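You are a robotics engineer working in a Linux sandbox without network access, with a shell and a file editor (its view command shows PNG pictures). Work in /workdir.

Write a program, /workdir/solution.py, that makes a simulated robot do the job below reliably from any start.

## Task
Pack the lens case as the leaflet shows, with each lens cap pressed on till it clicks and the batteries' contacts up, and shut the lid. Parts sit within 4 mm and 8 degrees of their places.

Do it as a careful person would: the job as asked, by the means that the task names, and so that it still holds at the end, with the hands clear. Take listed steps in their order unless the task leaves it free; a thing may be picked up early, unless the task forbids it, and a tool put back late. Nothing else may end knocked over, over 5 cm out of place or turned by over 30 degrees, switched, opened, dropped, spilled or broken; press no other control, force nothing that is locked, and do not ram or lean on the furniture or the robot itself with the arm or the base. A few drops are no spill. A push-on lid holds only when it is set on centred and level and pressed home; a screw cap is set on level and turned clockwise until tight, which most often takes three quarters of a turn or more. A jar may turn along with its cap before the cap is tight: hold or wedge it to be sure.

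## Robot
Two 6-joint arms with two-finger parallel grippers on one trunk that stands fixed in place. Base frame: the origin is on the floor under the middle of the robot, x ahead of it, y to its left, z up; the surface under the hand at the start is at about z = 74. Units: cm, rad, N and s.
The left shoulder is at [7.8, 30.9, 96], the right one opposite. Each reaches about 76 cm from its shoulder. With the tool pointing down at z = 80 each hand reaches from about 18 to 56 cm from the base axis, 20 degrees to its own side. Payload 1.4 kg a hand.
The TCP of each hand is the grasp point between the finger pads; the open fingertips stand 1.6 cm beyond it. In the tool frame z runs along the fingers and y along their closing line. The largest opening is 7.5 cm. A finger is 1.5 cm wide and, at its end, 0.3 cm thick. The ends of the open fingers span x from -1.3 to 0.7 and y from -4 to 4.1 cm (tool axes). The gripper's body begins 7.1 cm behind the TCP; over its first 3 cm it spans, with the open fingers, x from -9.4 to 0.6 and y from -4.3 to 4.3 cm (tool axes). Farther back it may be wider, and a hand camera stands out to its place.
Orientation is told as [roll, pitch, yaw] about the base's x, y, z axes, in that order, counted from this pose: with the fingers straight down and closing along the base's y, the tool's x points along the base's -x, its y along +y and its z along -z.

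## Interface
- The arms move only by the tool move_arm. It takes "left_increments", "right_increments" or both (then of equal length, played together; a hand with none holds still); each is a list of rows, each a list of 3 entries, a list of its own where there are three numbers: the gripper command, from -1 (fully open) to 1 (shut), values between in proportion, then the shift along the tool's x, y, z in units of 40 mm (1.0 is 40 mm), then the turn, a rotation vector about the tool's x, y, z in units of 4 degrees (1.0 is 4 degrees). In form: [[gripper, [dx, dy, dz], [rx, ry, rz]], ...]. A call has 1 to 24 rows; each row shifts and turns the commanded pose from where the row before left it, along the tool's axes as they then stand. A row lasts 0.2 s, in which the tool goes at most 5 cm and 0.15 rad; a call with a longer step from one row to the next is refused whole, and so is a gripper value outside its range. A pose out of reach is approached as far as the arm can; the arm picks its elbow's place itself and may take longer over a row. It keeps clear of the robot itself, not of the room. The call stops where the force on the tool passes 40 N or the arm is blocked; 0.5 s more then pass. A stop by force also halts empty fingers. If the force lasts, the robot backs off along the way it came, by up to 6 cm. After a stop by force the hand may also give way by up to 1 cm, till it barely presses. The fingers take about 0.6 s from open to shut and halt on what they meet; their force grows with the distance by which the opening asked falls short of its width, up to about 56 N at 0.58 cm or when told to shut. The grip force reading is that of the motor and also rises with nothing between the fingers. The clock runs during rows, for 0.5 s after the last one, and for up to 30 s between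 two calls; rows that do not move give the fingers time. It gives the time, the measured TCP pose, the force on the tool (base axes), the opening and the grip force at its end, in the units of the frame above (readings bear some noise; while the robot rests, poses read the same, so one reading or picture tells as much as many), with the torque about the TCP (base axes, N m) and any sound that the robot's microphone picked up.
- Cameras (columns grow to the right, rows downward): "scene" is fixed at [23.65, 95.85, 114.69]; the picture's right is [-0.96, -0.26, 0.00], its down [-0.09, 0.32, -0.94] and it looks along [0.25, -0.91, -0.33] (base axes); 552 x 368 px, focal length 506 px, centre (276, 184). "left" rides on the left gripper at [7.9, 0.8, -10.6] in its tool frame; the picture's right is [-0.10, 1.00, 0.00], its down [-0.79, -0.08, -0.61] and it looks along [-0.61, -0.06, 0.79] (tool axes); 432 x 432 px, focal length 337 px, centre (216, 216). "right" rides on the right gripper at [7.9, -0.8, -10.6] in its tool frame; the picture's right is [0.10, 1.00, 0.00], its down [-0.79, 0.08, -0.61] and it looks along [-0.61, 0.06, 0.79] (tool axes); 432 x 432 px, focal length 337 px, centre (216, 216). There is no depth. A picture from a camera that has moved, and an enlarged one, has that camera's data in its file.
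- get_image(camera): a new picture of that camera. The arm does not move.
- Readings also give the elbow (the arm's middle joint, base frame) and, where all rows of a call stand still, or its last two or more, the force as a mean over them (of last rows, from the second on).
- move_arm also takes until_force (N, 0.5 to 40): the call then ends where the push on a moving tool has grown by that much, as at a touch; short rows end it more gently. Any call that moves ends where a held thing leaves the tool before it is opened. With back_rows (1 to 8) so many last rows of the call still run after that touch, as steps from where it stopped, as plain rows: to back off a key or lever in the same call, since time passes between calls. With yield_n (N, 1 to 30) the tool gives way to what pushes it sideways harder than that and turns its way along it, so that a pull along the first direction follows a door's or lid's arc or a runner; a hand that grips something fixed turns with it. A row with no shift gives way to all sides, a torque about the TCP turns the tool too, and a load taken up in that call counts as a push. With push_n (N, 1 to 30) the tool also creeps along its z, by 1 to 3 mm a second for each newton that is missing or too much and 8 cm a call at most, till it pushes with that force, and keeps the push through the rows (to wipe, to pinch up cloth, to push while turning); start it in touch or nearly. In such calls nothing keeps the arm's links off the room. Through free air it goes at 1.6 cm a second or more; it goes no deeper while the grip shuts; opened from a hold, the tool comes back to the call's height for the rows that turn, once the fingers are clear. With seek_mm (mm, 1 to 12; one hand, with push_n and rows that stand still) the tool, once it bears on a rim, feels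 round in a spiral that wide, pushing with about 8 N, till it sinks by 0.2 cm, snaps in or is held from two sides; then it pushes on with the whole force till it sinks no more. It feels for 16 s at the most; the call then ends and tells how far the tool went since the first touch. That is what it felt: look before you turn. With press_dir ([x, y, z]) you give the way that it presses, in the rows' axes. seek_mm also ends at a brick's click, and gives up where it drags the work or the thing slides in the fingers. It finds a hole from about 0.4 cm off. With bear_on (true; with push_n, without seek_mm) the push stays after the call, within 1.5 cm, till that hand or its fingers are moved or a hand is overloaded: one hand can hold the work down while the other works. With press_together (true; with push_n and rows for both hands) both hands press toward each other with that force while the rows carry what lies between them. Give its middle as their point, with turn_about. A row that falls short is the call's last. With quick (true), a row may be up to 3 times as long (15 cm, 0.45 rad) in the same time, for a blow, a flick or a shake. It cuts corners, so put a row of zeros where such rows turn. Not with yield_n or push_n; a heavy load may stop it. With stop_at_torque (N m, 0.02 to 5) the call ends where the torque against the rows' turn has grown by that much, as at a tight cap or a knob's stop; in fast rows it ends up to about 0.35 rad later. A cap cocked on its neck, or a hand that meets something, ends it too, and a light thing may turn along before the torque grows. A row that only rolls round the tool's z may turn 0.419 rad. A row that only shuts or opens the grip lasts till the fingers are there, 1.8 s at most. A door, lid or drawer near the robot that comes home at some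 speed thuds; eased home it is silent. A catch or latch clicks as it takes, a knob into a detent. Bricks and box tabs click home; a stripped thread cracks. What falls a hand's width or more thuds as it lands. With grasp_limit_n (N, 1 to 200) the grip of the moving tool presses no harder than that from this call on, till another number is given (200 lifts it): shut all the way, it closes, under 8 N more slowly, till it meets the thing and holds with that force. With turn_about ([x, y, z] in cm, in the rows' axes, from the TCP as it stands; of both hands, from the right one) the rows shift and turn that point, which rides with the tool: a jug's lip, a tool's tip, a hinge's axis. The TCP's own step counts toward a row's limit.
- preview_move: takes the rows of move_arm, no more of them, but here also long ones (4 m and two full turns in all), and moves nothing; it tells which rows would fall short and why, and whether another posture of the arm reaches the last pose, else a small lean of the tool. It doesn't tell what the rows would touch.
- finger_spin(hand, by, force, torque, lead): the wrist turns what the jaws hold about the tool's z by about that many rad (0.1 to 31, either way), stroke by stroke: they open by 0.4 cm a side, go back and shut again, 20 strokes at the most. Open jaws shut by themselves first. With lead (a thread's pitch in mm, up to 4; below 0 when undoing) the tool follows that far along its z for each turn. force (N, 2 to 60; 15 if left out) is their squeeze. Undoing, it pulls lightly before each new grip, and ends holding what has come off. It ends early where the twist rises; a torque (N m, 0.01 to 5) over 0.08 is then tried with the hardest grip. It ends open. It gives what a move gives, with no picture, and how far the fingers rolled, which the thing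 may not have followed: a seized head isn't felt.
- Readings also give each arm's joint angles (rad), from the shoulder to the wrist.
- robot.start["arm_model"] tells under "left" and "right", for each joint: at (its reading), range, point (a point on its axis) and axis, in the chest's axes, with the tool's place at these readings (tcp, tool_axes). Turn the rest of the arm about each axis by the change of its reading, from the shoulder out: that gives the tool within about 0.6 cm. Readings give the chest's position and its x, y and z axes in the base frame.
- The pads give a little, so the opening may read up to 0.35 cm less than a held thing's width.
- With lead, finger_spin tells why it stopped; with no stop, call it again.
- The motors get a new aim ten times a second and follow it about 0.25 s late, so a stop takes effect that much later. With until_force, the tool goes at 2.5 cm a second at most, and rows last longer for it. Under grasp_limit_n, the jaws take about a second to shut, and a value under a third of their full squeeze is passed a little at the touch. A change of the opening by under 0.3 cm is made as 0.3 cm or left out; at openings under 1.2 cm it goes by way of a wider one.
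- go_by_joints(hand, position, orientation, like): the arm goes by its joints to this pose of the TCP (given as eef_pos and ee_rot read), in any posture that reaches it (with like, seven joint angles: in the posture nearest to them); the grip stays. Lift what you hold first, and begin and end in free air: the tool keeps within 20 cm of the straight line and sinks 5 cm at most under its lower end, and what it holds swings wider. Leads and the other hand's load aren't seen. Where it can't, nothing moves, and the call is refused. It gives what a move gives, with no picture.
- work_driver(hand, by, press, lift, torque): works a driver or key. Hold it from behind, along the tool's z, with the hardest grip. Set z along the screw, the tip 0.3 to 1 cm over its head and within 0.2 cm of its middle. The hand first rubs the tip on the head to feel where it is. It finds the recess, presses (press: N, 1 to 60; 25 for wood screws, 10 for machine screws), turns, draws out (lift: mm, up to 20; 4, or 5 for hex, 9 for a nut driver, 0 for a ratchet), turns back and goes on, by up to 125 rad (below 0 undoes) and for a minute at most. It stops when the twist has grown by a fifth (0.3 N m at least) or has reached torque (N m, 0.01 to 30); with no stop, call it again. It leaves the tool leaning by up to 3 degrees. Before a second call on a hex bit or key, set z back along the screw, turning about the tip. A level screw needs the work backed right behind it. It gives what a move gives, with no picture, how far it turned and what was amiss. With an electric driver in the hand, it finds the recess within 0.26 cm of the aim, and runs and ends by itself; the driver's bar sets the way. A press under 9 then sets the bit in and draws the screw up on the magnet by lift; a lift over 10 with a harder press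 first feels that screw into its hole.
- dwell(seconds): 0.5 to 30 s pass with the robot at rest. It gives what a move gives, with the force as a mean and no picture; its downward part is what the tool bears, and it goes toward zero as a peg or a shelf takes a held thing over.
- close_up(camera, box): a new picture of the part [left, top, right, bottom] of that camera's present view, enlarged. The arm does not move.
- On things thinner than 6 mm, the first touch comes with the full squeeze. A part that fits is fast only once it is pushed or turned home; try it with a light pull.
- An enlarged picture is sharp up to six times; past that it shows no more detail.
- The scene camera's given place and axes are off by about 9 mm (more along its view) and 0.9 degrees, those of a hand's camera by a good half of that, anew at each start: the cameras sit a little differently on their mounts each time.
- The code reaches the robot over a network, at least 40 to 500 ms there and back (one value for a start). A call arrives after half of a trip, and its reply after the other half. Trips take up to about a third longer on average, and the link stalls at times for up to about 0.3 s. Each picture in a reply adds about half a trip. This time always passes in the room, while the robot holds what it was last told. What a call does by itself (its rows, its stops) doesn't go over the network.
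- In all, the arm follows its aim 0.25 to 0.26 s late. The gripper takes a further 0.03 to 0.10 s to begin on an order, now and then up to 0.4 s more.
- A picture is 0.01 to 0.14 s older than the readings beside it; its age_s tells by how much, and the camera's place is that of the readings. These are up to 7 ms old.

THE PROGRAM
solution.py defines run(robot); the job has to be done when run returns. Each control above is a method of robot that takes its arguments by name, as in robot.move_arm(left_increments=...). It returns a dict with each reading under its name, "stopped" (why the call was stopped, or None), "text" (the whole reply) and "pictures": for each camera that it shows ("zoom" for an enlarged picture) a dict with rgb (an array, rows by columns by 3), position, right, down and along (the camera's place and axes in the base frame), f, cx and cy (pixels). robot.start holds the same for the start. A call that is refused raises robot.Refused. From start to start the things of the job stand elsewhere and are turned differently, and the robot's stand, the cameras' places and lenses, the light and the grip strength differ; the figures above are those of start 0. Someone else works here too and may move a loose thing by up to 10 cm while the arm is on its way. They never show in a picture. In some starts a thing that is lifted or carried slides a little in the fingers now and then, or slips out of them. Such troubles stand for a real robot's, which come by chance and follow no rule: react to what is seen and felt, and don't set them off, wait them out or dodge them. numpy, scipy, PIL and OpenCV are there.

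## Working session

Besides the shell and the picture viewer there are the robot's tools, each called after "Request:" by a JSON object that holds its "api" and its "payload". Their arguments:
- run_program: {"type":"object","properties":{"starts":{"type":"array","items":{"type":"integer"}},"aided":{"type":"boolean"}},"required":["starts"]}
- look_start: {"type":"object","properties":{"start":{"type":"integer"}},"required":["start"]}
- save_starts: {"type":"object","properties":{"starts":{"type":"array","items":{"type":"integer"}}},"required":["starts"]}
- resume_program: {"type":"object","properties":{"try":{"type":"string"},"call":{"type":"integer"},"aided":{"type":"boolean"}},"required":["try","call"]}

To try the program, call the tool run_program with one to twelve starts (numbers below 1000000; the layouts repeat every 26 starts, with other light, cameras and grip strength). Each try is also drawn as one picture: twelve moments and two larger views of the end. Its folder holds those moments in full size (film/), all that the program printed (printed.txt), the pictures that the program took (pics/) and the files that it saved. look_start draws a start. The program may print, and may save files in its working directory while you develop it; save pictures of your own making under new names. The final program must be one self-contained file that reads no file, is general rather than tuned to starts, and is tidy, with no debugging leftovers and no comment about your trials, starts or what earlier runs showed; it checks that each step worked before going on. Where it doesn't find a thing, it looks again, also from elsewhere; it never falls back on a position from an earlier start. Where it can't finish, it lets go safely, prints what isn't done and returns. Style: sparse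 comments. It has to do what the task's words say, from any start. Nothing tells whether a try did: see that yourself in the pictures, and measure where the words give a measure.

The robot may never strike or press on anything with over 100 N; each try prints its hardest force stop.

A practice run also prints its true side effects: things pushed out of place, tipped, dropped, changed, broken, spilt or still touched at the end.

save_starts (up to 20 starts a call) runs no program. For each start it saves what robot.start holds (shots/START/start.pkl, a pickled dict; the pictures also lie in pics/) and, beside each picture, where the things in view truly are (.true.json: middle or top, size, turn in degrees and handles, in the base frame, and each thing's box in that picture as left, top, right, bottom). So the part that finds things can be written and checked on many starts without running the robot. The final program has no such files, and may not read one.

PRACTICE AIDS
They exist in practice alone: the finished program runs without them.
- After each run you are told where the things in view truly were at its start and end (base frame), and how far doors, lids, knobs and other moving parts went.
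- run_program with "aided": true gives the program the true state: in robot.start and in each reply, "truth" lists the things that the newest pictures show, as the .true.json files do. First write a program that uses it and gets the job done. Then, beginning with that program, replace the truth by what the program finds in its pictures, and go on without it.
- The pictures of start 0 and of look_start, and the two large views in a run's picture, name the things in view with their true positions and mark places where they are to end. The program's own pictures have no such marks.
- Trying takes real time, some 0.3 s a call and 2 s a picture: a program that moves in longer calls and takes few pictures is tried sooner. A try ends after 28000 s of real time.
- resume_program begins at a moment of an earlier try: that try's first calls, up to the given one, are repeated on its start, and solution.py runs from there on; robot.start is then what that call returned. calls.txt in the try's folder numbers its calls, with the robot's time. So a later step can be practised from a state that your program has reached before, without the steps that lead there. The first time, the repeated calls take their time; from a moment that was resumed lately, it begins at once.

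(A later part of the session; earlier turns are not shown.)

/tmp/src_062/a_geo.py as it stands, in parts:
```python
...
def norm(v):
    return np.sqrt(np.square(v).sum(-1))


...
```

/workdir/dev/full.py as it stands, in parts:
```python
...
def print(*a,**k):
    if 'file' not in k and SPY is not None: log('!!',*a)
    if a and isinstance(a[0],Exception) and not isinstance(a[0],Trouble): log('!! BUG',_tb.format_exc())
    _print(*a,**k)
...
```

```bash
cd /workdir; cat src/g_look.py
```

```text
# Finding things.

SWEEP = [(heading, *joints) for headings, joints in (((0.4, 0, -0.4, -0.8), (-0.2, 1.8, 1.48, 0, 0)),
                                                     ((-0.8, -0.4, 0, 0.4), (0.25, 1.25, 1.48, 0, 0)),
                                                     ((0.2, -0.15, -0.5, -0.85), (0.58, 0.92, 1.45, -0.25, 1.57)))
         for heading in headings]
CELLS = np.c_[tuple(grid(np.arange(23, 78, 2.5), np.arange(-55, 56, 2.5), [TABLE + 1.4]))]


class Lookout:
    def __init__(self, robot):
        self.world, self.must_search, self.peeked = World(), False, False
        self.arms = [Arm(robot, self.world, side) for side in (-1, 1)]
        self.arms[0].other, self.arms[1].other = self.arms[::-1]

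    def use(self, arm):
        if not arm.other.parked:
            arm.other.travel(arm.other.park)

    def view(self, arm, points=None):
        view = arm.look(points)
        view.hide_gripper()
        return view

    def sweep(self, arm, offset):
        """Pictures of the table from well above it, and those that show how the camera sits against the fingers."""
        self.use(arm)
        views = []
        for q in SWEEP:
            arm.travel((q + offset * np.array([1, 0, 0, 0, 0, 2])) * [arm.side, 1, 1, 1, arm.side, arm.side])
            views.append(arm.look())
        blend = copy.copy(views[0])
        blend.log = np.mean([view.log for view in views], 0)
        fingers = next(([view.without([])] for view in [blend] + views if self.world.see_fingers(view)), [])
        for view in views:
            view.hide_gripper()
        return views, fingers

    def survey(self):
        world, views, fingers = self.world, [], []
        for arm in self.arms:
            arm.go(shift(z=max(102 - arm.tool[2, 3], 0)) @ arm.tool, 2.5)
        for offset in (0, -0.2):
            for arm in self.arms:
                table, own = self.sweep(arm, offset)
                views, fingers = table + views, own + fingers
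            if world.search_case(views[::2]) or world.search_case(views[1::2]):
                break
        else:
            raise Trouble('the case was not found')
        world.calibrate(views, fingers)
        world.search_leaflet(views)
        for arm in self.arms[::-1]:
            self.use(arm)
            for y in (10, 35) if world.leaflet is None else ():
                views += self.view_of(arm, np.array([[68, y * arm.side, TABLE + 7]]), (), 45)
                world.search_leaflet(views)
            for roll in (-1.0, 0.0, 1.0):
                views += self.view_of(arm, apply(world.case, CASE_EDGES.place[::5]), ('case',), 30, roll)
        world.calibrate(views, fingers)
        world.search_leaflet(views)
        self.search([t for t in world.parts if t.kind != 'filter'] + [world.rack], views, looks=8)
        world.measure_table(views)

    def view_of(self, arm, points, skip, distance, roll=None, enlarged=None):
        """Moves to where the points show well and takes a picture: a list of one view, or of none."""
        q, middle = arm.postures(6000), points.mean(0)
        q = q[arm.sees(q, middle[None], [])[:, 0]]
        ray = (arm.tool_at(q) @ arm.mount)[:, :3, 3] - middle
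        shown = arm.sees(q, points, self.world.solids(skip)).mean(1)
        cost = 12 * (1 - shown) + np.abs(norm(ray) - distance) / 5 + np.abs(np.arccos(unit(ray)[:, 2]) - 0.45) * 4
        cost += norm((q - arm.q) * LEVER) / 40 if roll is None else 2 * np.abs(q[:, 5] - roll) + np.abs(q[:, 4])
        return [self.view(arm, enlarged)] if arm.go_to_best(q, np.where(shown > 0.25, cost, np.inf)) else []

    def find_case(self):
        """Looks for the case where it is thought to be, then all around."""
        world, views = self.world, []
        for arm in sorted(self.arms, key=lambda arm: arm.parked) * 2:
            self.use(arm)
            points = apply(world.case, CASE_EDGES.place[::5])
            for view in self.view_of(arm, points, ('case',), 29 + world.adrift + 4 * len(views)):
                views.append(view)
                world.calibration.put_case(world.case, 1.5)
                if world.see_case(view) is not None or world.search_case(views):
                    world.adrift = 0.0
                    return
        raise Trouble('the case was not found')

    def sight_case(self, arm):
        """The case's pose as the hand's camera has it from here. If it should show but doesn't, it is looked for."""
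        view = self.view(arm).without([arm.held.solid(arm.tool @ arm.hold)] if arm.held else [])
        case = self.world.see_case(view)
        if case is None and self.world.shown(view) >= 30:
            self.recheck_case(arm)
        return self.world.case if case is None else case

    def recheck_case(self, arm):
        """Looks at the case from farther off, and comes back if it has not been moved."""
        world, tool, before = self.world, arm.tool, self.world.case
        world.adrift = 10.0
        arm.back_off(4)
        clear = arm.q
        self.find_case()
        if norm(apply(world.case - before, CASE_EDGES.place)).max() > 1:
            raise Trouble('the case has been moved')
        self.use(arm)
        arm.travel(clear)
        arm.go(tool)

    def see_lid(self, arm):
        world = self.world
        self.use(arm)
        points = apply(lid_frame(world.case, world.lid), oblong(0, -HINGE, 2, 31, 17.4, 3)[0])
        for distance in (34, 42):
            for view in self.view_of(arm, points, ('case', 'lid', *world.parts), distance):
                angle = world.lid_angle(view)
                if angle is not None:
                    world.lid = 0.0 if angle < 3 * DEG else LID_OPEN if angle > LID_OPEN - 4 * DEG else angle
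                    return True
        return False

    def check_lid(self, arm):
        """A lid that doesn't show may have been moved with its case, and doesn't count as shut."""
        world = self.world
        if not self.see_lid(arm):
            world.lid, world.adrift = world.lid or LID_OPEN, 10.0
            self.find_case()
            self.see_lid(arm)
        world.lid_seen, self.must_search = True, bool(world.missing())

    def cells(self):
        return CELLS + (self.world.floor(CELLS) - TABLE)[:, None] * EZ

    def cover(self, view):
        eye, cells = view.pose[:3, 3], self.cells()
        shown = np.isfinite(view.colours(shift(), cells)[:, 0]) & self.world.in_sight(eye, cells, margin=1.0)
        return shown * np.clip((55 - norm(cells - eye)) / 25, 0, 0.8)

    def search(self, things, views=(), near=None, looks=20):
        """Looks from ever new places, at what has been seen least, until the things are found and confirmed."""
        world, fits, views = self.world, [], list(views)
        wanted = np.ones(len(CELLS)) if near is None else 0.03 + (norm(CELLS[:, :2] - near[:2]) < 12)
        wanted = wanted * np.clip((76 - np.minimum(*[norm(CELLS[:, :2] - [6, y]) for y in (30, -30)])) / 8, 0, 1)
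        for left in range(looks, -1, -1):
            for view in views:
                fits += world.sightings(view, [t for t in things if t.pose is None])
                wanted *= 1 - self.cover(view)
            for thing, votes in world.assign(fits, things):
                place = thing.pose[:2, 3]
                if votes < 0.9 and not self.confirm(thing):
                    thing.pose, fits = None, [f for f in fits if f.thing.name != thing.name
                                              or norm(f.world[:2, 3] - place) > 1.5]
            if all(t.pose is not None for t in things):
                return True
            wanted *= np.min([s.distance(CELLS) for s in world.solids()], 0) > 1
            views = self.view_most(wanted) if left else []
        return False

    def view_most(self, wanted):
        big, options = [s for s in self.world.solids() if isinstance(s.owner, str)], []
        best = np.argsort(-wanted)[:250]
        cells = self.cells()[best]
        for arm in self.arms:
            if arm.held is None:
                q = arm.postures(3000)
                q = q[(arm.gaps(q, arm.obstacles()) > [3, 8.5]).all(1)]
                reach = norm(cells - (arm.tool_at(q) @ arm.mount)[:, None, :3, 3])
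                gain = (arm.sees(q, cells, big) * np.clip((55 - reach) / 25, 0, 0.8)) @ wanted[best]
                options.append((gain.max() * (1 if arm.parked else 1.3), arm, q, gain))
        _, arm, q, gain = max(options, key=lambda option: option[0])
        self.use(arm)
        return [self.view(arm)] if arm.go_to_best(q, -gain) else []

    def search_tumbled(self, part, looks, within):
        world, tried = self.world, []
        wanted = np.exp(-np.square(norm(CELLS[:, :2] - part.last_pose[:2, 3]) / within))
        for _ in range(looks):
            for view in self.view_most(wanted):
                wanted *= 1 - self.cover(view)
                for pose in world.tumbled_sightings(view, part, within + 3)[:3]:
                    place = (pose @ part.middle)[:3, 3]
                    if not world.proved_empty(place) and sum(norm(place[:2] - other) < 2 for other in tried) < 2:
                        tried.append(place[:2])
                        if self.make_out(part, pose):
                            return

    def two_views(self, part, points, enlarged):
        """Close pictures of the points from two sides, as far as the arms can get them."""
        count = 0
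        for arm, roll in itertools.product(self.nearest_arms(points.mean(0)), (-1.0, 1.0)):
            if count < 2:
                self.use(arm)
                for view in self.view_of(arm, points, self.world.mates(part), 22, roll, enlarged):
                    count += 1
                    yield view

    def make_out(self, part, guess):
        part.pose = guess
        around = (guess @ part.middle)[:3, 3] + np.vstack([np.eye(3), -np.eye(3)]) * (norm(part.size) / 2 + 2.2)
        views = list(self.two_views(part, part.solid().corners(), around))
        if not (views and self.world.make_out(views, part)):
            part.pose = None
        return part.pose is not None

    def search_missing(self):
        """Looks for what hasn't been found or has gone: near its last place first, then farther off."""
        world = self.world
        for looks, within in ((4, 11), (12, 30)):
            standing = [t for t in world.missing() if not t.tumbled and t.kind != 'filter']
            last = [t.last_pose for t in standing if t.last_pose is not None] + [world.case @ shift(y=HINGE + 9)]
            self.search(standing, near=last[0][:3, 3], looks=looks)
            for part in world.missing():
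                if part.last_pose is not None and part is not world.rack and not self.dropped_in(part):
                    self.search_tumbled(part, looks // 2 + 2, within)
        self.must_search = False

    def dropped_in(self, part):
        """Whether a part that left the fingers over its pocket has slid home by itself."""
        for seat in self.world.free_seats(part) if part.kind != 'cap' else ():
            pose = self.world.case @ seat
            if norm(pose[:2, 3] - part.last_pose[:2, 3]) < 2.5 and sum(self.seat_verdicts(part, seat)) == 2:
                part.pose, part.seat, part.tumbled = pose, seat, False
        return part.seat is not None

    def seat_verdicts(self, part, seat):
        solid = part.solid(self.world.case @ seat)
        for view in self.two_views(part, solid.corners()[solid.corners()[:, 2] > FOAM], solid.corners(1)):
            self.world.see_case(self.view(view.arm))
            yield self.world.seated(view, part, seat)

    def nearest_arms(self, point):
        """The arms to look with, one after the other."""
        arms = sorted(self.arms, key=lambda arm: -arm.side * point[1])
        return arms[0], arms[0] if abs(point[1]) > 20 else arms[1]

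    def confirm(self, thing):
        for arm in self.nearest_arms(thing.pose[:3, 3]):
            self.use(arm)
            if self.view_of(arm, thing.solid().corners(), (thing,), 24) and self.inspect(arm, thing) is not None:
                return True
        return False

    def inspect(self, arm, thing, within=1.2):
        """Refines a resting thing's pose from an enlarged picture. Gives the pose as this hand sees it, or None."""
        world = self.world
        seen = thing if thing.slot is None else world.rack
        view = self.view(arm, np.vstack([seen.solid().corners(within), thing.solid().corners(within)]))
        fit = world.refit_tumbled(view, thing, within) if thing.tumbled else world.refit(view, seen, seen.pose, within)
        # The white cap has to fit best, since a patch of sunlight can pass for it.
        least = 0.2 if thing.kind == 'lens' else 0.42 if thing.colour == 'white' else 0.32
        if fit is None or not thing.tumbled and fit.merit < least:
            return None
        lower = seen.pose[2, 3] - fit.world[2, 3]
        world.move(seen, shift(z=lower * is_square(fit.world)) @ fit.world if thing.tumbled else level(fit.world, TABLE))
        return fit.world if thing.tumbled else shift(z=-lower) @ thing.pose
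```

```bash
cd /workdir; cat src/f_arm.py; cat src/e_body.py
```

```text
class Trouble(Exception):
    """A step didn't go as planned; the caller may try again."""


LEVER = np.array([40, 40, 32, 22, 18, 10])


class Arm:
    def __init__(self, robot, world, side):
        self.robot, self.world, self.side = robot, world, side
        self.name = 'left' if side > 0 else 'right'
        self.heard = ''
        self.read(robot.start)
        self.command = fk(side, self.q)
        self.take_up()
        self.grip, self.other = -1.0, None
        self.held, self.hold, self.first_hold, self.held_width = None, None, None, 0.0
        self.lens = robot.start['pictures'][self.name]
        self.eye = inv(self.aim) @ np.r_[self.lens['position'], 1]
        self.park = np.array([0.75 * side, -0.3, 1.75, 1.48, 0, 0])

    def read(self, reply):
        roll, pitch, yaw = reply[self.name + '_ee_rot']
        self.q = ik(self.side, shift(*reply[self.name + '_eef_pos']) @ turn(2, yaw) @ turn(1, pitch) @ turn(0, roll) @ DOWN)
        self.width, self.force = reply[self.name + '_gripper_width'], np.array(reply[self.name + '_ft_force'])
        self.reply, self.stopped, self.fell_short = reply, reply['stopped'], 'out of reach' in reply['text']
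        self.heard += ''.join(line for line in reply['text'].splitlines() if line.startswith('heard'))

    def take_up(self):
        """Counts the posture as the aim; the command's lead over it makes up for the joints' sag and friction."""
        self.aim, self.lead = fk(self.side, self.q), ik(self.side, self.command) - self.q

    def reset_command(self):
        """Makes the measured pose the commanded one, for when the robot's command may differ from the one kept here."""
        position, orientation, like = [self.reply[self.name + key] for key in ('_eef_pos', '_ee_rot', '_joint angles')]
        with suppress(self.robot.Refused):
            self.robot.go_by_joints(hand=self.name, position=position, orientation=orientation, like=like)
        self.command = fk(self.side, self.q)
        self.take_up()

    def command_for(self, q):
        return fk(self.side, np.clip(q + self.lead, Q_LOW - Q_SPARE, Q_HIGH + Q_SPARE))

    def tool_at(self, q):
        return self.world.calibration.tool(self.side, q)

    def joints(self, T):
        return self.world.calibration.joints(self.side, T)

    @property
    def tool(self):
        return self.tool_at(self.q)

    @property
    def mount(self):
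        return self.world.calibration.mount(self.side)

    def frames(self, q):
        cal = self.world.calibration
        return [cal.base(self.side) @ T for T in links(self.side, q + cal.errors(self.side)[0])]

    def solids(self, q):
        upper, fore, wrist, tool = self.frames(q)
        return [Solid(upper, (-5, 5), (-5, 5), (-10, UPPER + 4)), Solid(fore, (-5, 5), (-5, 5), (0, FORE + 4)),
                Solid(wrist, (-8, 6), (-5, 5), (0, WRIST + 4)), Solid(tool, (-10, 11), (-7, 7), (-17, 5))]

    def gaps(self, q, solids, width=None, load=None):
        """For each posture, the distance from the solids (4 at most) and the height over the table."""
        hand = hand_balls(self.width if width is None else width)
        shapes = UPPER_BALLS, FORE_BALLS, WRIST_BALLS, hand if load is None else np.vstack([hand, load])
        gap, low = np.full((2, q.size // 6), [[4.0], [np.inf]])
        for T, shape in zip(self.frames(q.reshape(-1, 6)), shapes):
            points, radii = apply(T.astype(np.float32), shape[:, :3].astype(np.float32)), shape[:, 3].astype(np.float32)
            axes = np.ascontiguousarray(points.T)
            least, most = (axes - radii[:, None]).min(1), (axes + radii[:, None]).max(1)
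            low = np.minimum(low, least[2])
            for solid in solids:
                middle, reach = solid.pose[:3, 3:], solid.reach[:, None] + 4
                near = np.flatnonzero(((least < middle + reach) & (most > middle - reach)).all(0))
                if len(near):
                    gap[near] = np.minimum(gap[near], (solid.distance(points[near]) - radii).min(1))
        return np.stack([gap, low - TABLE], -1).reshape(*q.shape[:-1], 2)

    def obstacles(self):
        return self.world.solids((self.held,)) + STAND + self.other.solids(self.other.q)

    @property
    def load(self):
        return None if self.held is None else part_balls(self.held, self.hold)

    @property
    def parked(self):
        return norm((self.q - self.park) * LEVER) < 4

    @property
    def dropped(self):
        return self.held is not None and self.width < self.held_width - 0.45

    def play(self, poses, rest=1, **options):
        """Commands the tool through poses as the readings would give them. Says if it went without a stop."""
        poses = list(poses)
        poses += (poses[-1:] or [self.aim]) * rest
        for start in range(0, len(poses), 24):
            rows = []
            for self.aim in poses[start:start + 24]:
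                step = to_twist(inv(self.command) @ self.command_for(ik(self.side, self.aim)))
                step /= max(1, norm(step[:3]) / 4.9, norm(step[3:]) / 0.148)
                self.command = self.command @ from_twist(step)
                rows.append([self.grip, (step[:3] / 4).tolist(), (step[3:] / (4 * DEG)).tolist()])
            self.read(self.robot.move_arm(**{self.name + '_increments': rows}, **options))
            self.fell_short |= not self.stopped and norm((fk(self.side, self.q) - self.aim)[:3, 3]) > 6
            if self.stopped or self.fell_short:
                self.reset_command()
            if self.dropped:
                raise Trouble(f'the {self.held.name} has slipped out')
            if self.stopped or self.fell_short:
                return False
        return True

    def line(self, T, step=1.0, rest=1, **options):
        """Straight to the true pose T. The aim stays where it is put, so that a push can be taken back."""
        goal = fk(self.side, self.joints(T))
        way = np.r_[goal[:3, 3] - self.aim[:3, 3], to_twist(inv(self.aim) @ goal)[3:]]
        swing = np.abs(self.joints(T) - ik(self.side, self.aim))[:3].max()
        count = int(max(norm(way[:3]) / step, max(norm(way[3:]), min(swing, 1)) / min(0.06 * step + 0.02, 0.14))) + 1
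        poses = [shift(*way[:3] * k) @ self.aim @ from_twist(np.r_[0, 0, 0, way[3:] * k])
                 for k in np.arange(1, count + 1) / count]
        return self.play(poses, rest, **options)

    def go(self, T, step=1.0):
        """Straight through free air; the joints' sag and friction are taken up into the aim."""
        if not self.line(T, step):
            raise Trouble(f'the {self.name} hand met something')
        self.take_up()

    def back_off(self, height):
        """Draws the hand up, or else back along its fingers, as far as it can without nearing anything."""
        ups = np.linspace(0, height, 9)
        ways = np.array([shift(z=ups) @ self.tool, hover(self.tool, ups), self.tool @ shift(z=-ups)])
        q = self.joints(ways)
        gaps = np.array([self.gaps(q, [solid], load=self.load)[..., 0] for solid in self.obstacles()])
        free = (gaps >= np.minimum(gaps[..., :1], 1.5) - 0.2).all(0) & (slack(q) >= min(slack(self.q), 0) - 0.01)
        steps = np.logical_and.accumulate(free[:, 1:], 1).sum(1)
        if height > 0 and steps.any():
            self.go(ways[steps.argmax(), steps.max()], 0.6)

    def push(self, T, force, step=0.5):
        return self.line(self.tool_at(loaded(self.side, self.joints(T), force)), step, 2)

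    def settle(self, T, within, height=0.15):
        """Nudges the hand till it rests at T; the joints stick and slip by about a millimetre."""
        for _ in range(12):
            error = T[:3, 3] - self.tool[:3, 3]
            askew = to_twist(inv(self.tool) @ T)[3:] * [1, 1, 0.6]
            if norm(askew) > 1.2 * DEG or norm(error) > 0.4:
                self.go(T)
            elif norm(error[:2]) > within or abs(error[2]) > height:
                error *= [1, 1, abs(error[2]) > height / 2]
                self.play([shift(*error * 0.75) @ self.aim], 0)
            else:
                break
        self.take_up()

    def set_width(self, width, rows=1, **options):
        self.grip = float(np.clip(1 - width / 3.75, -1, 1))
        self.play([], rows, **options)

    def upright(self, q):
        """The nearest postures in which a held part stands upright, as far as the joints allow."""
        if self.held is None or self.held.tumbled or not len(q):
            return q
        pose = self.tool_at(q) @ self.hold
        axis = unit(np.cross(pose[:, :3, 2], EZ)) * lean_of(pose)[:, None]
        pose[:, :3, :3] = Rotation.from_rotvec(axis).as_matrix() @ pose[:, :3, :3]
        return np.clip(self.joints(pose @ inv(self.hold)), Q_BENT, Q_HIGH)

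    def way(self, a, b, pace):
        q = np.linspace(a, b, int(norm((b - a) * LEVER) / pace) + 2)
        change = self.upright(q) - q
        if np.abs(change[[0, -1]]).max() > 0.5 or np.abs(np.diff(change, axis=0)).max() > 0.3:
            return q
        return q + change - np.linspace(change[0], change[-1], len(q))

    def route(self, goal, solids):
        """Postures to pass on the way. Margins shrink toward an end that is itself close to something."""
        load, ends = self.load, np.array([self.q, goal])
        at_ends, nearest = self.gaps(ends, solids, load=load), min(outreach(ends).min() - 1, 14)

        def free(a, b):
            qs = self.way(a, b, 1.3)
            away = norm((qs[:, None] - ends) * LEVER)[..., None]
            need = np.minimum((at_ends - 0.15 + away * [slope, 0.1 + 1.3 * slope]).min(1), [2.5, 8.0])
            return outreach(qs).min() > nearest and (self.gaps(qs, solids, load=load) >= need).all()

        if slack(goal) < -0.15 or at_ends[1, 0] < -0.5:
            raise Trouble(f'no room for the {self.name} arm')
        slope, trees, tools = 0.15, ([[ends[0]]], [[ends[1]]]), fk(self.side, ends)
        lifts = ik(self.side, np.vstack([shift(z=up) @ tools @ shift(z=-back) for up, back in ((4, 4), (7, 0), (0, 7))]))
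        found = free(*ends) and [ends[0], ends[1]]
        for slope, spread in zip(*grid((0.15, 0.1, 0.05, 0.01, 0.05, 0.01, 0.01, 0.01), (4, 7, 11, 16, 22))):
            if found:
                break
            vias = ends[0] + (ends[1] - ends[0]) * RANDOM.uniform(-0.2, 1.2, (150, 1)).clip(0, 1)
            vias = vias + RANDOM.normal(0, spread, vias.shape) / LEVER
            vias = self.upright(np.clip(vias, Q_BENT, Q_HIGH)) if slope > 0.07 else np.clip(vias, Q_LOW, Q_HIGH)
            vias = vias[(self.gaps(vias, solids, load=load) > np.minimum(at_ends.min(0) + 1, [2.5, 8])).all(1)]
            vias = sorted(vias, key=lambda v: norm((ends - v) * LEVER).sum())[:16]
            for via in list(lifts[(slack(lifts) > 0) & (spread == 7)]) + vias:
                joined = [next((path + [via] for path in sorted(tree, key=lambda p: norm((p[-1] - via) * LEVER))[:2]
                                if free(path[-1], via)), None) for tree in trees]
                if all(joined):
                    found = joined[0] + joined[1][-2::-1]
                    break
                for tree, path in zip(trees, joined):
                    tree += [path] if path else []
        if not found:
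            raise Trouble(f'no way for the {self.name} arm')
        for k in range(len(found) - 2, 0, -1):
            if free(found[k - 1], found[k + 1]):
                del found[k]
        return found

    def paced(self, path, solids):
        """Tool poses along a route, the closer together the nearer it comes to things or to the arm's full stretch."""
        poses = []
        for a, b in zip(path, path[1:]):
            qs = self.way(a, b, 0.25)
            Ts, room = fk(self.side, qs), self.gaps(qs, solids, load=self.load).min(1)
            steps = inv(Ts[:-1]) @ Ts[1:]
            turns = np.maximum(Rotation.from_matrix(steps[:, :3, :3]).magnitude(), np.abs(np.diff(qs, axis=0))[:, :3].max(1))
            speed = np.clip(np.minimum(0.6 + 0.85 * room, 5 * (qs[:, 2] - BEND)), 1, 4)
            time = np.r_[0, np.cumsum(np.maximum(norm(steps[:, :3, 3]), 29 * turns) / speed[1:])]
            ticks = np.linspace(0, time[-1], int(time[-1]) + 2)[1:]
            poses += list(fk(self.side, np.stack([np.interp(ticks, time, angles) for angles in qs.T], 1))) + [Ts[-1]]
        return poses

    def travel(self, goal):
        solids = self.obstacles()
        if np.abs(self.lead).max() > 0.04:
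            self.reset_command()
        for _ in range(3):
            if self.play(self.paced(self.route(goal, solids), solids)):
                return self.take_up()
            if self.stopped:
                break
        raise Trouble(f'the {self.name} arm was stopped on its way')

    def look(self, points=None):
        """A picture taken at rest; given points, an enlarged one of the square that holds them."""
        for _ in range(5):
            picture = self.robot.get_image(camera=self.name)['pictures'][self.name] if points is None else self.enlarge(points)
            if norm(picture['position'] - (fk(self.side, self.q) @ self.eye)[:3]) < 0.25:
                break
            self.play([], 3)
            self.take_up()
        return View(picture, self)

    def enlarge(self, points):
        X, size = apply(inv(self.tool @ self.mount), points), len(self.lens['rgb'])
        uv = X[:, :2] / np.maximum(X[:, 2:], 1) * self.lens['f'] + [self.lens['cx'], self.lens['cy']]
        side = int(np.clip(np.ptp(uv, axis=0).max(), size / 6, size))
        left, top = np.clip((uv.min(0) + uv.max(0) - side) / 2, 0, size - side).astype(int).tolist()
        return self.robot.close_up(camera=self.name, box=[left, top, left + side, top + side])['pictures']['zoom']

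    def sees(self, q, points, solids):
        """Which points lie, from each posture, in the part of the picture that the fingers leave free."""
        cameras = self.tool_at(q) @ self.mount
        X = apply(inv(cameras), points)
        u, v = np.abs(X[..., 0] / X[..., 2]), X[..., 1] / X[..., 2]
        shown = (X[..., 2] > 8) & (v > -0.56) & ((u < 0.56) & (v < -0.16) | (u < 0.17) & (v < 0.22))
        return shown & self.world.in_sight(cameras[..., None, :3, 3], points + 0 * X, solids=solids, margin=0.5)

    def postures(self, count):
        q = RANDOM.uniform([-1.25, -0.6, 0.5, 0.3, -0.9, -1.95], [1.25, 1.3, 2.3, 1.48, 0.9, 1.95], (count, 6))
        q = self.upright(q)
        tool = fk(self.side, q)
        return q[(np.abs(tool[:, 2, 3] - 95) < 12) & (tool[:, 2, 2] < -0.55) & (tool[:, 0, 3] > 20)]

    def go_to_best(self, q, cost):
        """Goes to the cheapest of these postures that is well clear of everything and can be got to."""
        q = q[np.argsort(cost)[:min(400, np.isfinite(cost).sum())]]
        for goal in q[(self.gaps(q, self.obstacles(), load=self.load) > [3, 8.5]).all(1)][:4]:
            try:
                self.route(goal, self.obstacles())
            except Trouble:
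                continue
            self.travel(goal)
            return True
        return False


# The arms' shape as balls (x, y, z, radius), and paths that keep it clear of things.

def balls(a, b, count):
    return np.linspace(a, b, count)


FINGER = np.vstack([balls((0.45, 0.15, 1.45, 0.2), (0.35, 0.35, -1.2, 0.35), 5),
                    balls((-0.4, 0.12, 1.45, 0.17), (-1.7, 0.15, 0.15, 0.2), 3),
                    balls((-2.5, 0.2, -0.8, 0.25), (-4.8, 0.3, -3.4, 0.3), 4),
                    balls((0.15, 0.6, -2.3, 0.6), (-0.4, 1.4, -5.3, 1.3), 3),
                    balls((-1.2, 0.3, -1.2, 0.35), (-3.2, 0.9, -4.8, 0.9), 3),
                    balls((-6.3, 0.4, -4.1, 0.4), (-9.1, 0.5, -4.8, 0.5), 3),
                    balls((-3.5, 1.2, -6.5, 1.3), (-8.3, 1.0, -6.5, 1.2), 3)])
PALM = np.vstack([balls((x, -2.9, -8.4, 2.1), (x, 2.9, -8.4, 2.1), 3) for x in (-1, -4.4, -7.8)]
                 + [balls((-4.4, 0, -11.5, 3.6), (-4.4, 0, -16.6, 3.6), 3),
                    balls((1.5, 0, -12.3, 1.3), (5.5, 0, -12.3, 1.3), 3), [[8.5, 0, -11.5, 2.3]]])
WRIST_BALLS = np.array([[0, 0, 0, 4.5], [0, 0, 4, 4], [-4, 0, WRIST, 4], [3, 0, WRIST, 3.5]])
FORE_BALLS = balls((0, 0, 0, 5), (0, 0, FORE - 4, 4), 6)
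UPPER_BALLS = balls((0, 0, 8, 5), (0, 0, UPPER - 5, 5), 3)
STAND = [Solid(shift(), (-20, 17.3), (-47, 47), (0, 89), owner='stand')]


def hand_balls(width):
    finger = FINGER + [0, width / 2, 0, 0]
    return np.vstack([finger, finger * [1, -1, 1, 1], PALM])


def part_balls(thing, hold):
    """A held part's rims, in the tool frame."""
    x, y, z = thing.size
    rim = oblong(0, 0, 0, x, y, 1.0)[0] if thing.period else circle(0, 0, 0, x / 2, 14)[0]
    points = apply(hold, np.vstack([rim + EZ * h for h in np.linspace(0, z, int(z / 2) + 2)] + [0 * EZ]))
    return np.c_[points, np.zeros(len(points))]
```

```bash
cd /workdir; cat src/h_plan.py; tail -30 runs/064_start35/log.txt; cat runs/064_start35/calls.txt | tail -14
```

```text
# Choosing grips. A grip is the tool's pose in the part's frame; grips are tabled by yaw and by tilt of the hand.

TILTS = np.radians(np.arange(-16, 57, 8))
BITE = {'lens': 0.95, 'cap': 1.15, 'filter': 1.3, 'battery': 1.5}
SQUEEZE = {'lens': 40, 'cap': 50, 'filter': 25, 'battery': 35}
Carry = namedtuple('Carry', 'cost arm part grip pose seat')


def cheapest(options):
    return min(options, key=lambda option: option[0])


def grip_yaws(part):
    return np.arange(0, 2 * np.pi - 0.01, np.pi / 2 if part.period else np.pi / 10)


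def grips(part):
    """A cap's steepest grip stops short of the camera touching the table, and takes it with the very fingertips."""
    tilts = np.minimum(TILTS, 50.5 * DEG) if part.kind == 'cap' else TILTS
    pad = part.size[2] - BITE[part.kind] + 0.5 * np.cos(tilts) + 0.65 * np.abs(np.sin(tilts))
    return turn(2, grip_yaws(part))[:, None] @ shift(-0.25 * (tilts < TILTS), 0, pad) @ turn(1, -tilts) @ DOWN @ shift(z=-1.1)


def sides(part):
    """Frames in the part, with y along a line on which the fingers can close and z along a way it could stand."""
    return (twins(part)[:, None] @ turn(2, grip_yaws(part))).reshape(-1, 4, 4)


def turning_grips(part):
    """Grips from all around the closing line, in a side's frame."""
    h = part.size[2]
    x, z = {'lens': (0, [1.0, h / 2, h - 1.7, h - 0.45]), 'cap': (0, [0.35, 0.7, 1.05]), 'battery': (0, [1.0, 2.6, 4.2]),
            'filter': ([0.6, -0.6, 0.3, -0.3, 0], [2.5, 2.5, 2.5, 2.5, 4.0])}[part.kind]
    return (shift(x, 0, z)[:, None] @ turn(1, np.radians(np.arange(0, 360, 5))) @ DOWN @ shift(z=-1.1)).reshape(-1, 4, 4)


def rests(part, side, spots):
    """For each spot, the part's four resting poses with this side's closing line level; the first is upright."""
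    poses = turn(1, np.arange(4) * np.pi / 2) @ inv(side @ part.middle)
    return spots[..., None, :, :] @ shift(z=-part.lowest(poses)) @ poses


def breadth(part, grip):
    if part.period:
        return np.abs(grip[..., :3, 1]) @ part.size
    return part.size[0] - 0.62 * (part.kind == 'lens') * ((grip @ shift(z=1.1))[..., 2, 3] > part.size[2] - 0.7)


def hover(tool, height):
    """The tool drawn back, halfway between straight up and along its fingers."""
    way = EZ - tool[..., :3, 2]
    return shift(*np.moveaxis(way / way[..., 2:] * np.asarray(height)[..., None], -1, 0)) @ tool


def hover_height(tool):
    return np.maximum(TABLE + 8.6 - tool[..., 2, 3], 3.5)


def strain(arm, stations, solids, width):
    """How awkward it is to work through each column of tool poses; infinite where it can't be done."""
    q = arm.joints(np.array(stations))
    room, cost = slack(q).min(0), np.full(q.shape[1:-1], np.inf)
    for opening in np.unique(np.round(width, 1)):
        rows = (room > 0.03) & (np.round(width, 1) == opening)
        if rows.any():
            gap, height = np.moveaxis(arm.gaps(q[:, rows], solids, opening).min(0), -1, 0)
            cost[rows] = np.where((gap > 0.3) & (height > 0.15), 0.5 / np.clip(gap, 0.3, 2), np.inf)
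    tilt = np.arccos(np.clip(-stations[0][..., 2, 2], -1, 1))
    stretch = np.clip(BEND + 0.7 - q[..., 2].min(0), 0, 0.45)
    return (cost + 0.06 / (np.abs(room) + 0.04) + (tilt / 0.6) ** 2 + (stretch / 0.35) ** 2
            + 0.4 * q[0, ..., 4] ** 2 + 0.12 * q[0, ..., 5] ** 2)


def pick_strain(arm, part, pose, solids, table):
    tool = pose @ table
    cost, fair = np.full(tool.shape[:-2], np.inf), (tool[..., 2, 2] < -0.45) & (np.abs(tool[..., 2, 1]) < 0.4)
    tool, width = tool[fair], np.broadcast_to(breadth(part, table), fair.shape)[fair]
    stations = [tool, shift(z=2.5) @ tool] + [hover(tool, k * hover_height(tool)) for k in (0.5, 1)]
    shown = arm.world.in_sight((stations[-1] @ arm.mount)[:, :3, 3], (tool @ shift(z=1.1))[:, :3, 3], margin=0.6, solids=solids)
    cost[fair] = strain(arm, stations, solids, np.minimum(width + 1.7, 7.5)) + 3 * ~shown
    return cost


def rise(part):
    return 3.0 if part.kind == 'cap' else DEPTH + 3.5


def place_strain(arm, part, pose, solids):
    tool = pose @ grips(part)
    cost = strain(arm, [shift(z=k * rise(part)) @ tool for k in (0, 0.5, 1)], solids, breadth(part, grips(part)) + 1.0)
    if part.kind == 'cap':
        # A hand that gives way sideways when it presses down would drag the cap off centre.
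        q = arm.joints(tool)
        give = (fk(arm.side, loaded(arm.side, q, EZ)) - fk(arm.side, q))[..., :3, 3]
        cost += (np.arccos(unit(give)[..., 2]) / 0.55) ** 2
    return cost


def best_carry(arm, part, picks, places, pose, seat=None):
    """The cheapest grip that suits both ends, with the part turned in its place as that needs."""
    count = len(picks)
    total = picks[:, None] + places[None]
    if part.period:
        total[(np.arange(count)[:, None] + np.arange(count)) % 2 == 1] = np.inf
    # A part that has given trouble is tried with other grips.
    pick, place, tilt = np.unravel_index((total + part.failures * RANDOM.random(total.shape)).argmin(), total.shape)
    return Carry(total[pick, place, tilt], arm, part, grips(part)[pick, tilt], pose @ turn(2, (place - pick) * 2 * np.pi / count), seat)


def free_spots(world, part, solids, count):
    """Random poses on the table with room around them, and how much."""
    (front, right), (_, left) = world.table
    spots = flat(*RANDOM.uniform([front + 5.5, right + 2, -np.pi], [56, left - 2, np.pi], (count, 3)).T)
    room = np.min([s.distance(spots[:, :3, 3] + EZ * z) for s in solids for z in (1, 5)], 0) - part.size[:2 + part.tumbled].max() / 2
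    return spots[room > 2.5], room[room > 2.5]


# Swinging the lid: the open fingers straddle its edge and ride along with it.

Swing = namedtuple('Swing', 'cost arm way goal')
LID_PLAY = 5 * DEG


def straddle(edge, heading, slant, roll):
    """The tool in the lid's frame, pointing along heading in the lid's plane and by slant down through it."""
    half, sin, cos = LID_DEPTH / 2, np.abs(np.sin(slant)), np.cos(slant)
    depth = half * sin + 1.7
    aside = np.sign(slant) * ((half + depth * sin) / cos - half * cos) / 2
    frame = shift(edge[..., 0], edge[..., 1], half) @ turn(2, heading) @ turn(1, slant)
    return frame @ shift(depth - 1.6, 0, aside) @ turn(1, np.pi / 2) @ turn(2, roll)


def lid_angles(way, start, goal, gap, count):
    """From the angle start to goal, but no lower than where the led point is gap above the case."""
    return np.linspace(start, np.maximum(goal, -gap / way[..., 1]), count, axis=-1)


def lid_path(case, way, angles):
    """Tool poses at the lid's angles. A way holds the point on the edge, its inward heading, the hand's own
    heading and slant at the start and at the end, and its roll."""
    x, y, inward, veer0, veer1, slant0, slant1, roll = [c[..., None] for c in np.moveaxis(way, -1, 0)]
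    share = np.clip((LID_OPEN - angles) / (LID_OPEN - 0.15), 0, 1)
    return lid_frame(case, angles) @ straddle(np.stack([x, y], -1), inward + veer0 + (veer1 - veer0) * share,
                                              slant0 + (slant1 - slant0) * share, roll)


def plan_lid(arm, world, case, start, goal, skip=()):
    """The cheapest way for this arm to lead the lid from one angle to another."""
    edges = [(x, -LID_LENGTH, np.pi / 2) for x in (-13, -9, -5, 5, 9, 13)] + [(-15.5, -15, 0), (15.5, -15, np.pi)]
    k, *rest = grid(range(len(edges)), span(0.9, 0.3), span(0.9, 0.3), span(0.6, 0.2), [0.45, 0.58], [-np.pi / 2, np.pi / 2])
    ways = np.c_[(np.array(edges)[k], *rest)]
    ways = ways[slack(arm.joints(lid_path(case, ways, np.full((1, 1), max(start, goal)))[:, 0])) > 0.04]
    angles = lid_angles(ways, start, goal, 2.2, 7)[:, [0, *range(7), 6]]
    tools = lid_path(case, ways, angles) @ shift(z=-5 * np.r_[1, np.zeros(7), goal > 0])
    q = arm.joints(tools)
    room = slack(q).min(1)
    cost = 0.1 / (np.abs(room) + 0.05) + np.square(ways[:, 3:6]).sum(1) + np.abs(np.diff(q, axis=1)).max((1, 2))
    solids, hand = world.solids(('lid', *skip), case) + STAND, hand_balls(7.5)
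    for best in np.split(np.argsort(np.where(room > 0.04, cost, np.inf))[:min(700, (room > 0.04).sum())], [40, 200]):
        for station in range(8, -1, -1):
            if len(best):
                points = apply(inv(lid_frame(case, angles[best, station])) @ tools[best, station], hand[:, :3])
                lid = np.min([s.distance(points + HINGE * EY) - hand[:, 3] for s in case_solids(shift(), 0)[2:]], (0, 2))
                rest = arm.gaps(q[best, station], solids, 7.5)
                best = best[(rest > [0.1 if station > 6 else 0.5, 1]).all(1) & (lid > 0.1)]
        if len(best):
            return Swing(cost[best[0]], arm, ways[best[0]], goal)
    return Swing(np.inf, arm, None, goal)


# Sliding the case: the shut fingers stand in an empty pocket and pull. It trails like a sledge.

CASE_CENTRE, CASE_GYRATION, PIN_DEPTH = np.array([0, 2.0]), 13.0, 1.8
Drag = namedtuple('Drag', 'arm pocket way length poses')


def trail(case, pocket, ways, steps):
    """The case's pose after each centimetre for which the pocket is pulled along each of the ways."""
    point, yaw, poses = (case @ np.r_[pocket, 0, 1])[:2], np.full(len(ways), yaw_of(case)), []
    lever = pocket - CASE_CENTRE
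    for step in range(1, steps + 1):
        r = turn(2, yaw)[:, :2, :2] @ lever
        yaw = yaw + (r[:, 0] * ways[:, 1] - r[:, 1] * ways[:, 0]) / (CASE_GYRATION ** 2 + lever @ lever)
        poses.append(flat(*(point + step * ways).T, yaw, FOAM) @ shift(*-pocket))
    return np.stack(poses, 1)


def pin_poses(arm, point):
    """Tool poses, by roll and tilt, with the shut fingers' ends at a point of the foam's plane, sunk into it."""
    heading = np.arctan2(point[1] - 30 * arm.side, point[0] - 6)
    lean = flat(*point[:2], heading, FOAM - PIN_DEPTH) @ turn(2, span(0.5, 0.5))[:, None] @ turn(1, -TILTS[1:-1])
    return lean[:, :, None] @ DOWN @ turn(2, span(1.6, 0.8)) @ shift(z=-1.6)


def pin_strain(arm, world, case, pocket, skip=()):
    tool = pin_poses(arm, case @ np.r_[pocket, 0, 1])
    stations = [hover(tool, height) for height in (PIN_DEPTH + 1, PIN_DEPTH + 5)]
    cost = strain(arm, stations, world.solids(skip, case) + STAND, np.zeros(tool.shape[:-2]))
    # Leaning fingers get no purchase in a battery's narrow pocket.
    cost += (pocket[1] < 0) * 18 * (1 - tool[..., 2, 2] ** 2)
    return np.where(slack(arm.joints(tool)) > 0.03, cost, np.inf)


def outline(thing):
    """Upright discs (x, y, radius, height) that stand for a thing seen from above."""
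    if thing.kind == 'rack':
        points = apply(thing.pose, oblong(0, 0, 0, *thing.size[:2] - 1, 1.5)[0])
        return np.array([[x, y, 0.7, 2] for x, y, _ in points])
    middle, corners = (thing.pose @ thing.middle)[:2, 3], thing.solid().corners()
    return np.array([[*middle, norm(corners[:, :2] - middle).max(), corners[:, 2].max() - TABLE + 0.5]])


def clearance(cases, discs):
    """How far each disc stays from the case, its handle and its open lid, for many poses of the case."""
    x, y, _ = np.moveaxis(apply(inv(cases), discs[:, :3]), -1, 0)
    back = np.where(discs[:, 3] <= 2, HINGE + 0.5, HINGE + 3.7 + 0.33 * discs[:, 3])
    boxes = (np.abs(x) - 15.5, np.maximum(y - back, -8.7 - y)), (np.abs(x) - 4.8, np.abs(y + 9.4) - 2)
    return np.min([np.hypot(np.maximum(a, 0), np.maximum(b, 0)) for a, b in boxes], 0) - discs[:, 2]
[87 183s]   refit white cap m0.04 s0.31 moved [ 0.94  0.53 -0.01]
[91 191s]   refit white cap m0.08 s0.33 moved [ 0.13  1.57 -0.01]
[94 194s]   refit white cap m0.08 s0.34 moved [-0.56 -0.92  0.  ]
[98 201s]   refit white cap m0.03 s0.29 moved [-0.54  1.08 -0.  ]
[101 204s]   refit white cap m0.04 s0.24 moved [-0.73 -1.59  0.04]
[104 210s]   refit white cap NONE
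[108 220s]   refit white cap m0.08 s0.28 moved [0.24 1.03 0.01]
[112 229s]   refit white cap m0.15 s0.40 moved [ 0.94  0.79 -0.05]
[115 233s]   refit white cap m0.03 s0.18 moved [1.01 0.73 0.  ]
[135 290s]   search False [('white cap', 'none')] leaflet True
[135 290s]   table [ 24.8  -41.57  68.73  41.96] cal [ 0.39  1.32  0.14  0.25  0.11 -2.65 -0.03  0.22 -0.24  0.22 -0.91  0.   -0.08 -0.25 -0.25 -1.11  0.2  -0.02 -0.5   0.85 -0.36  0.36 -2.64  1.02  0.18 -0.25 -0.43 -0.32 -0.31 -0.   -0.28 -0.26  0.94
 -0.27  0.24  0.01]
[135 290s] MOVE lid right 60 0.7 [  9.   -17.6    1.57   0.3    0.3    0.2    0.58  -1.57]
[138 297s]   lid_angle None s0.65 n22 swing shown 91
[141 303s]   case [43.88 -8.81] -174 (array([43.64, -9.09]), -174)
[150 324s]   lid_angle 61.0 s0.64 n42 see_lid shown 73
[150 324s]   lid True 61.0 [60.2]
[150 324s] MOVE lid right 108 0.7 [  9.   -17.6    1.57   0.3    0.3    0.2    0.58  -1.57]
[153 329s]   lid_angle 60.0 s0.86 n82 swing shown 100
[160 344s]   lid_angle 108.3 s0.86 n85 see_lid shown 58
[160 344s]   lid True 108.0 [108.0]
[160 344s] MOVE lid right 0 1.1 [  9.   -17.6    1.57   0.3    0.6    0.     0.58  -1.57]
[163 349s]   lid_angle 107.7 s0.80 n53 swing shown 163
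[168 366s] TEXT heard: thud
[170 369s] !! the right hand met something
[170 369s] RECOVER
[173 375s]   lid_angle -1.5 s0.75 n76 see_lid shown 0
[173 375s]   lid True 0.0 [-0.0]
[175 380s] !! The case is packed and shut.
[175 380s] END cpu 72
162 349.2 s move_arm
163 349.4 s get_image
164 351.2 s move_arm
165 352.9 s move_arm
166 358.4 s move_arm
167 362.3 s move_arm
168 365.8 s move_arm
169 368.1 s move_arm
170 369.0 s go_by_joints
171 370.1 s move_arm
172 374.8 s move_arm
173 375.0 s get_image
174 379.0 s move_arm
175 380.3 s move_arm
```

```bash
cd /workdir; grep -n "^16[6-9] \|^17[01] " runs/064_start35/trace.txt | cut -c1-330; head -3 runs/064_start35/trace.txt | cut -c1-300; grep -n "def slack" -A6 src/a_geo.py; grep -n "Q_LOW\|Q_HIGH\|Q_SPARE" src/a_geo.py
```

```text
185:166 358.4 right 24 at [35.23 -8.45 91.09] off [-0.08  0.14 -0.28] F [ 1.2  1.7 -1.5] w 7.49 {}
187:167 362.3 right 16 at [35.17 -2.4  82.1 ] off [-0.07  0.31  0.52] F [-1.  -2.2  2.5] w 7.49 {}
189:168 365.8 right 14 at [34.66 -0.62 81.38] off [-0.33 -0.27  0.09] F [-0.9 -1.8  0.2] w 7.49 {}
191:169 368.1 right 8 at [36.87  5.25 84.06] off [ 2.16  4.61 -3.23] F [-0.6  0.4  0.4] w 7.49 {}
193:171 370.1 right 2 at [36.86  5.18 84.02] off [-0.01 -0.07 -0.05] F [ 0.  -1.  -0.8] w 7.49 {}
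1 1.1 right 2 at [ 28.34 -17.44 102.05] off [0.01 0.   0.  ] F [ 0.3 -0.3  0.6] w 7.49 {}
      q [ 0.43  0.1   1.58  1.46 -0.01  0.43] lead [ 0.  0. -0. -0.  0. -0.] 
2 2.6 left 4 at [ 27.95  43.47 101.93] off [ 0.02  0.08 -0.07] F [-2.2 -1.  -2.5] w 7.49 {}
141:def slack(q):
142-    """How far the joints are from their limits; negative where the pose is out of reach."""
143-    return np.minimum(q - Q_LOW, Q_HIGH - q).min(-1)
144-
145-
146-def outreach(q):
147-    """How far wrist and fingers stand out from the shoulder's upright axis."""
106:Q_LOW = np.array([-1.9, -1.1, BEND + 0.22, -1.5, -1.48, -2.0])
107:Q_HIGH = np.array([1.9, 1.7, 2.7, 1.5, 1.48, 2.0])
109:Q_BENT = Q_LOW + [0, 0, 0.25, 0, 0, 0]
110:Q_SPARE = np.array([0.3, 0.3, 0.17, 0.028, 0.045, 0.05])
143:    return np.minimum(q - Q_LOW, Q_HIGH - q).min(-1)
```

```bash
cd /workdir; for s in 19 104; do python - <<EOF
import json,numpy as np
rows=[json.loads(l) for l in open('runs/064_start$s/truth.jsonl')]
print(type(rows[0]), (rows[0].keys() if isinstance(rows[0],dict) else len(rows[0])))
print(str(rows[0])[:600])
EOF
done; cat dev/chk.py | head -50
```

```text
<class 'list'> 3
[0, 0, [{'name': 'lens case', 'centre': [39.1, -1.7, 75.9], 'yaw': -96.0, 'tilt': 0, 'foot_top_z': [74.0, 77.8]}, {'name': 'red-ringed lens', 'centre': [40.5, 24.0, 76.4], 'yaw': -159.0, 'tilt': 0, 'foot_top_z': [74.0, 78.8]}, {'name': 'yellow-ringed lens', 'centre': [32.1, 24.3, 76.6], 'yaw': 109.0, 'tilt': 0, 'foot_top_z': [74.0, 79.2]}, {'name': 'green-ringed lens', 'centre': [48.8, 27.5, 76.7], 'yaw': -178.0, 'tilt': 0, 'foot_top_z': [74.0, 79.5]}, {'name': 'white-ringed lens', 'centre': [58.4, 38.4, 76.9], 'yaw': -144.0, 'tilt': 0, 'foot_top_z': [74.0, 79.8]}, {'name': 'orange filter', 'c
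<class 'list'> 3
[0, 0, [{'name': 'lens case', 'centre': [34.4, -3.1, 75.9], 'yaw': -90.0, 'tilt': 0, 'foot_top_z': [74.0, 77.8]}, {'name': 'red-ringed lens', 'centre': [36.9, 20.3, 76.4], 'yaw': 43.0, 'tilt': 0, 'foot_top_z': [74.0, 78.8]}, {'name': 'yellow-ringed lens', 'centre': [46.4, 35.8, 76.6], 'yaw': 146.0, 'tilt': 0, 'foot_top_z': [74.0, 79.2]}, {'name': 'green-ringed lens', 'centre': [58.6, 9.1, 76.7], 'yaw': 87.0, 'tilt': 0, 'foot_top_z': [74.0, 79.5]}, {'name': 'white-ringed lens', 'centre': [35.4, 31.4, 76.9], 'yaw': 76.0, 'tilt': 0, 'foot_top_z': [74.0, 79.8]}, {'name': 'orange filter', 'centre':
from lib import *
import os
def tname(t): return {'lens':f'{t.colour}-ringed lens','cap':f'{t.colour} lens cap','battery':'camera battery','filter':f'{t.colour} filter'}[t.kind]
for d in sorted(glob.glob(f'/workdir/runs/{sys.argv[1]}*')):
    if not os.path.exists(d+'/truth.jsonl'): continue
    parts=make_parts();last={};case=None;c0=None;lid=None
    for l in open(d+'/truth.jsonl'):
        n,t,x=json.loads(l)
        for o in x:
            if o['name']=='lens case': case=flat(*o['centre'][:2],o['yaw']*DEG,FOAM)@shift(y=1.3);c0=case if c0 is None else c0
            if o['name']=='lens case lid': lid=o['now']
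        if case is None: continue
        for k,p in enumerate(parts):
            seat=p.seats()[k-11 if p.kind=='battery' else 0]
            c=[(inv(case@seat)@flat(*o['centre'][:2],o['yaw']*DEG,o['centre'][2]-p.size[2]/2),o['tilt']) for o in x if o['name']==tname(p)]
            c=[e for e in c if p.kind!='battery' or norm(e[0][:2,3])<3]
            if c: last[k]=c[0]
    bad=[];mx=np.zeros(4)
    for k,p in enumerate(parts):
        if k not in last: bad.append(p.name+' unseen');continue
        P,tilt=last[k];e=np.array([norm(P[:2,3]),abs(P[2,3]),abs(wrap(yaw_of(P),np.pi)/DEG) if p.period else 0,tilt])
        mx=np.maximum(mx,e)
        if (e>[.36,.2,6,5]).any(): bad.append(f'{p.name} {e.round(2)}')
    print(os.path.basename(d),'max xy,z,yaw,tilt',mx.round(2),'lid',lid,'case moved',round(norm((case-c0)[:2,3]),1),round(wrap(yaw_of(case)-yaw_of(c0))/DEG),bad)
```

```bash
cd /workdir; for s in 19 104; do python - <<EOF
import json,numpy as np
rows=[json.loads(l) for l in open('runs/064_start$s/truth.jsonl')]
prev=None;known=[]
for n,t,x in rows:
    b=[o for o in x if o['name']=='camera battery']
    for o in b:
        c=np.array(o['centre'][:2])
        if not any(np.linalg.norm(c-k)<0.25 for k in known):
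            known.append(c);print($s,n,t,o['centre'],o['yaw'],o['tilt'])
EOF
done; grep -n "^16[5-9] " -A1 runs/064_start35/trace.txt | grep " q "; grep -n "TEXT\|STOP" runs/064_start35/log.txt | tail -4; grep -n "MOVE\|lid True" runs/064_start19/log.txt runs/064_start104/log.txt | cut -c1-80
```

```text
19 0 0 [36.0, -22.4, 76.6] 58.0 0
19 0 0 [38.8, -31.6, 76.6] -41.0 0
19 108 221.8 [36.0, -23.5, 76.6] 59.0 0
104 0 0 [30.3, -32.7, 76.6] 4.0 0
104 0 0 [36.5, -28.0, 76.6] -14.0 0
104 113 243.0 [36.7, -29.8, 76.6] -10.0 0
184-      q [-0.03  0.07  1.94  0.87 -0.3  -0.07] lead [ 0.    0.01 -0.   -0.    0.01  0.  ] 
186-      q [0.85 0.4  1.66 0.96 0.6  0.42] lead [ 0.01  0.01 -0.   -0.    0.01  0.01] 
188-      q [1.06 1.1  1.05 1.36 0.91 0.52] lead [ 0.01  0.01 -0.   -0.    0.01  0.01] 
190-      q [1.09 1.24 0.81 1.53 0.9  0.57] lead [ 0.01  0.01 -0.   -0.    0.01  0.01] heard: thud
192-      q [1.11 1.29 0.5  1.52 0.9  0.59] lead [ 0.01  0.01 -0.   -0.    0.01  0.01] 
29:[168 366s] TEXT heard: thud
runs/064_start19/log.txt:5:[73 143s] MOVE lid right 60 0.8 [ 13.   -17.6    1.57
runs/064_start19/log.txt:8:[83 164s]   lid True 63.1 [62.3]
runs/064_start19/log.txt:9:[83 164s] MOVE lid right 108 0.8 [ 13.   -17.6    1.5
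runs/064_start19/log.txt:12:[94 184s]   lid True 108.0 [108.0]
runs/064_start19/log.txt:13:[94 184s] MOVE lid right 0 1.3 [ 15.5  -15.     3.14
runs/064_start19/log.txt:18:[111 227s]   lid True 0.0 [-0.0]
runs/064_start104/log.txt:6:[77 156s] MOVE lid right 60 0.8 [ 13.   -17.6    1.5
runs/064_start104/log.txt:9:[87 177s]   lid True 61.7 [61.6]
runs/064_start104/log.txt:10:[87 177s] MOVE lid right 108 0.8 [ 13.   -17.6    1
runs/064_start104/log.txt:13:[97 197s]   lid True 108.0 [108.0]
runs/064_start104/log.txt:14:[97 197s] MOVE lid right 0 1.1 [ 15.5  -15.     3.1
runs/064_start104/log.txt:19:[116 249s]   lid True 0.0 [-0.0]
```

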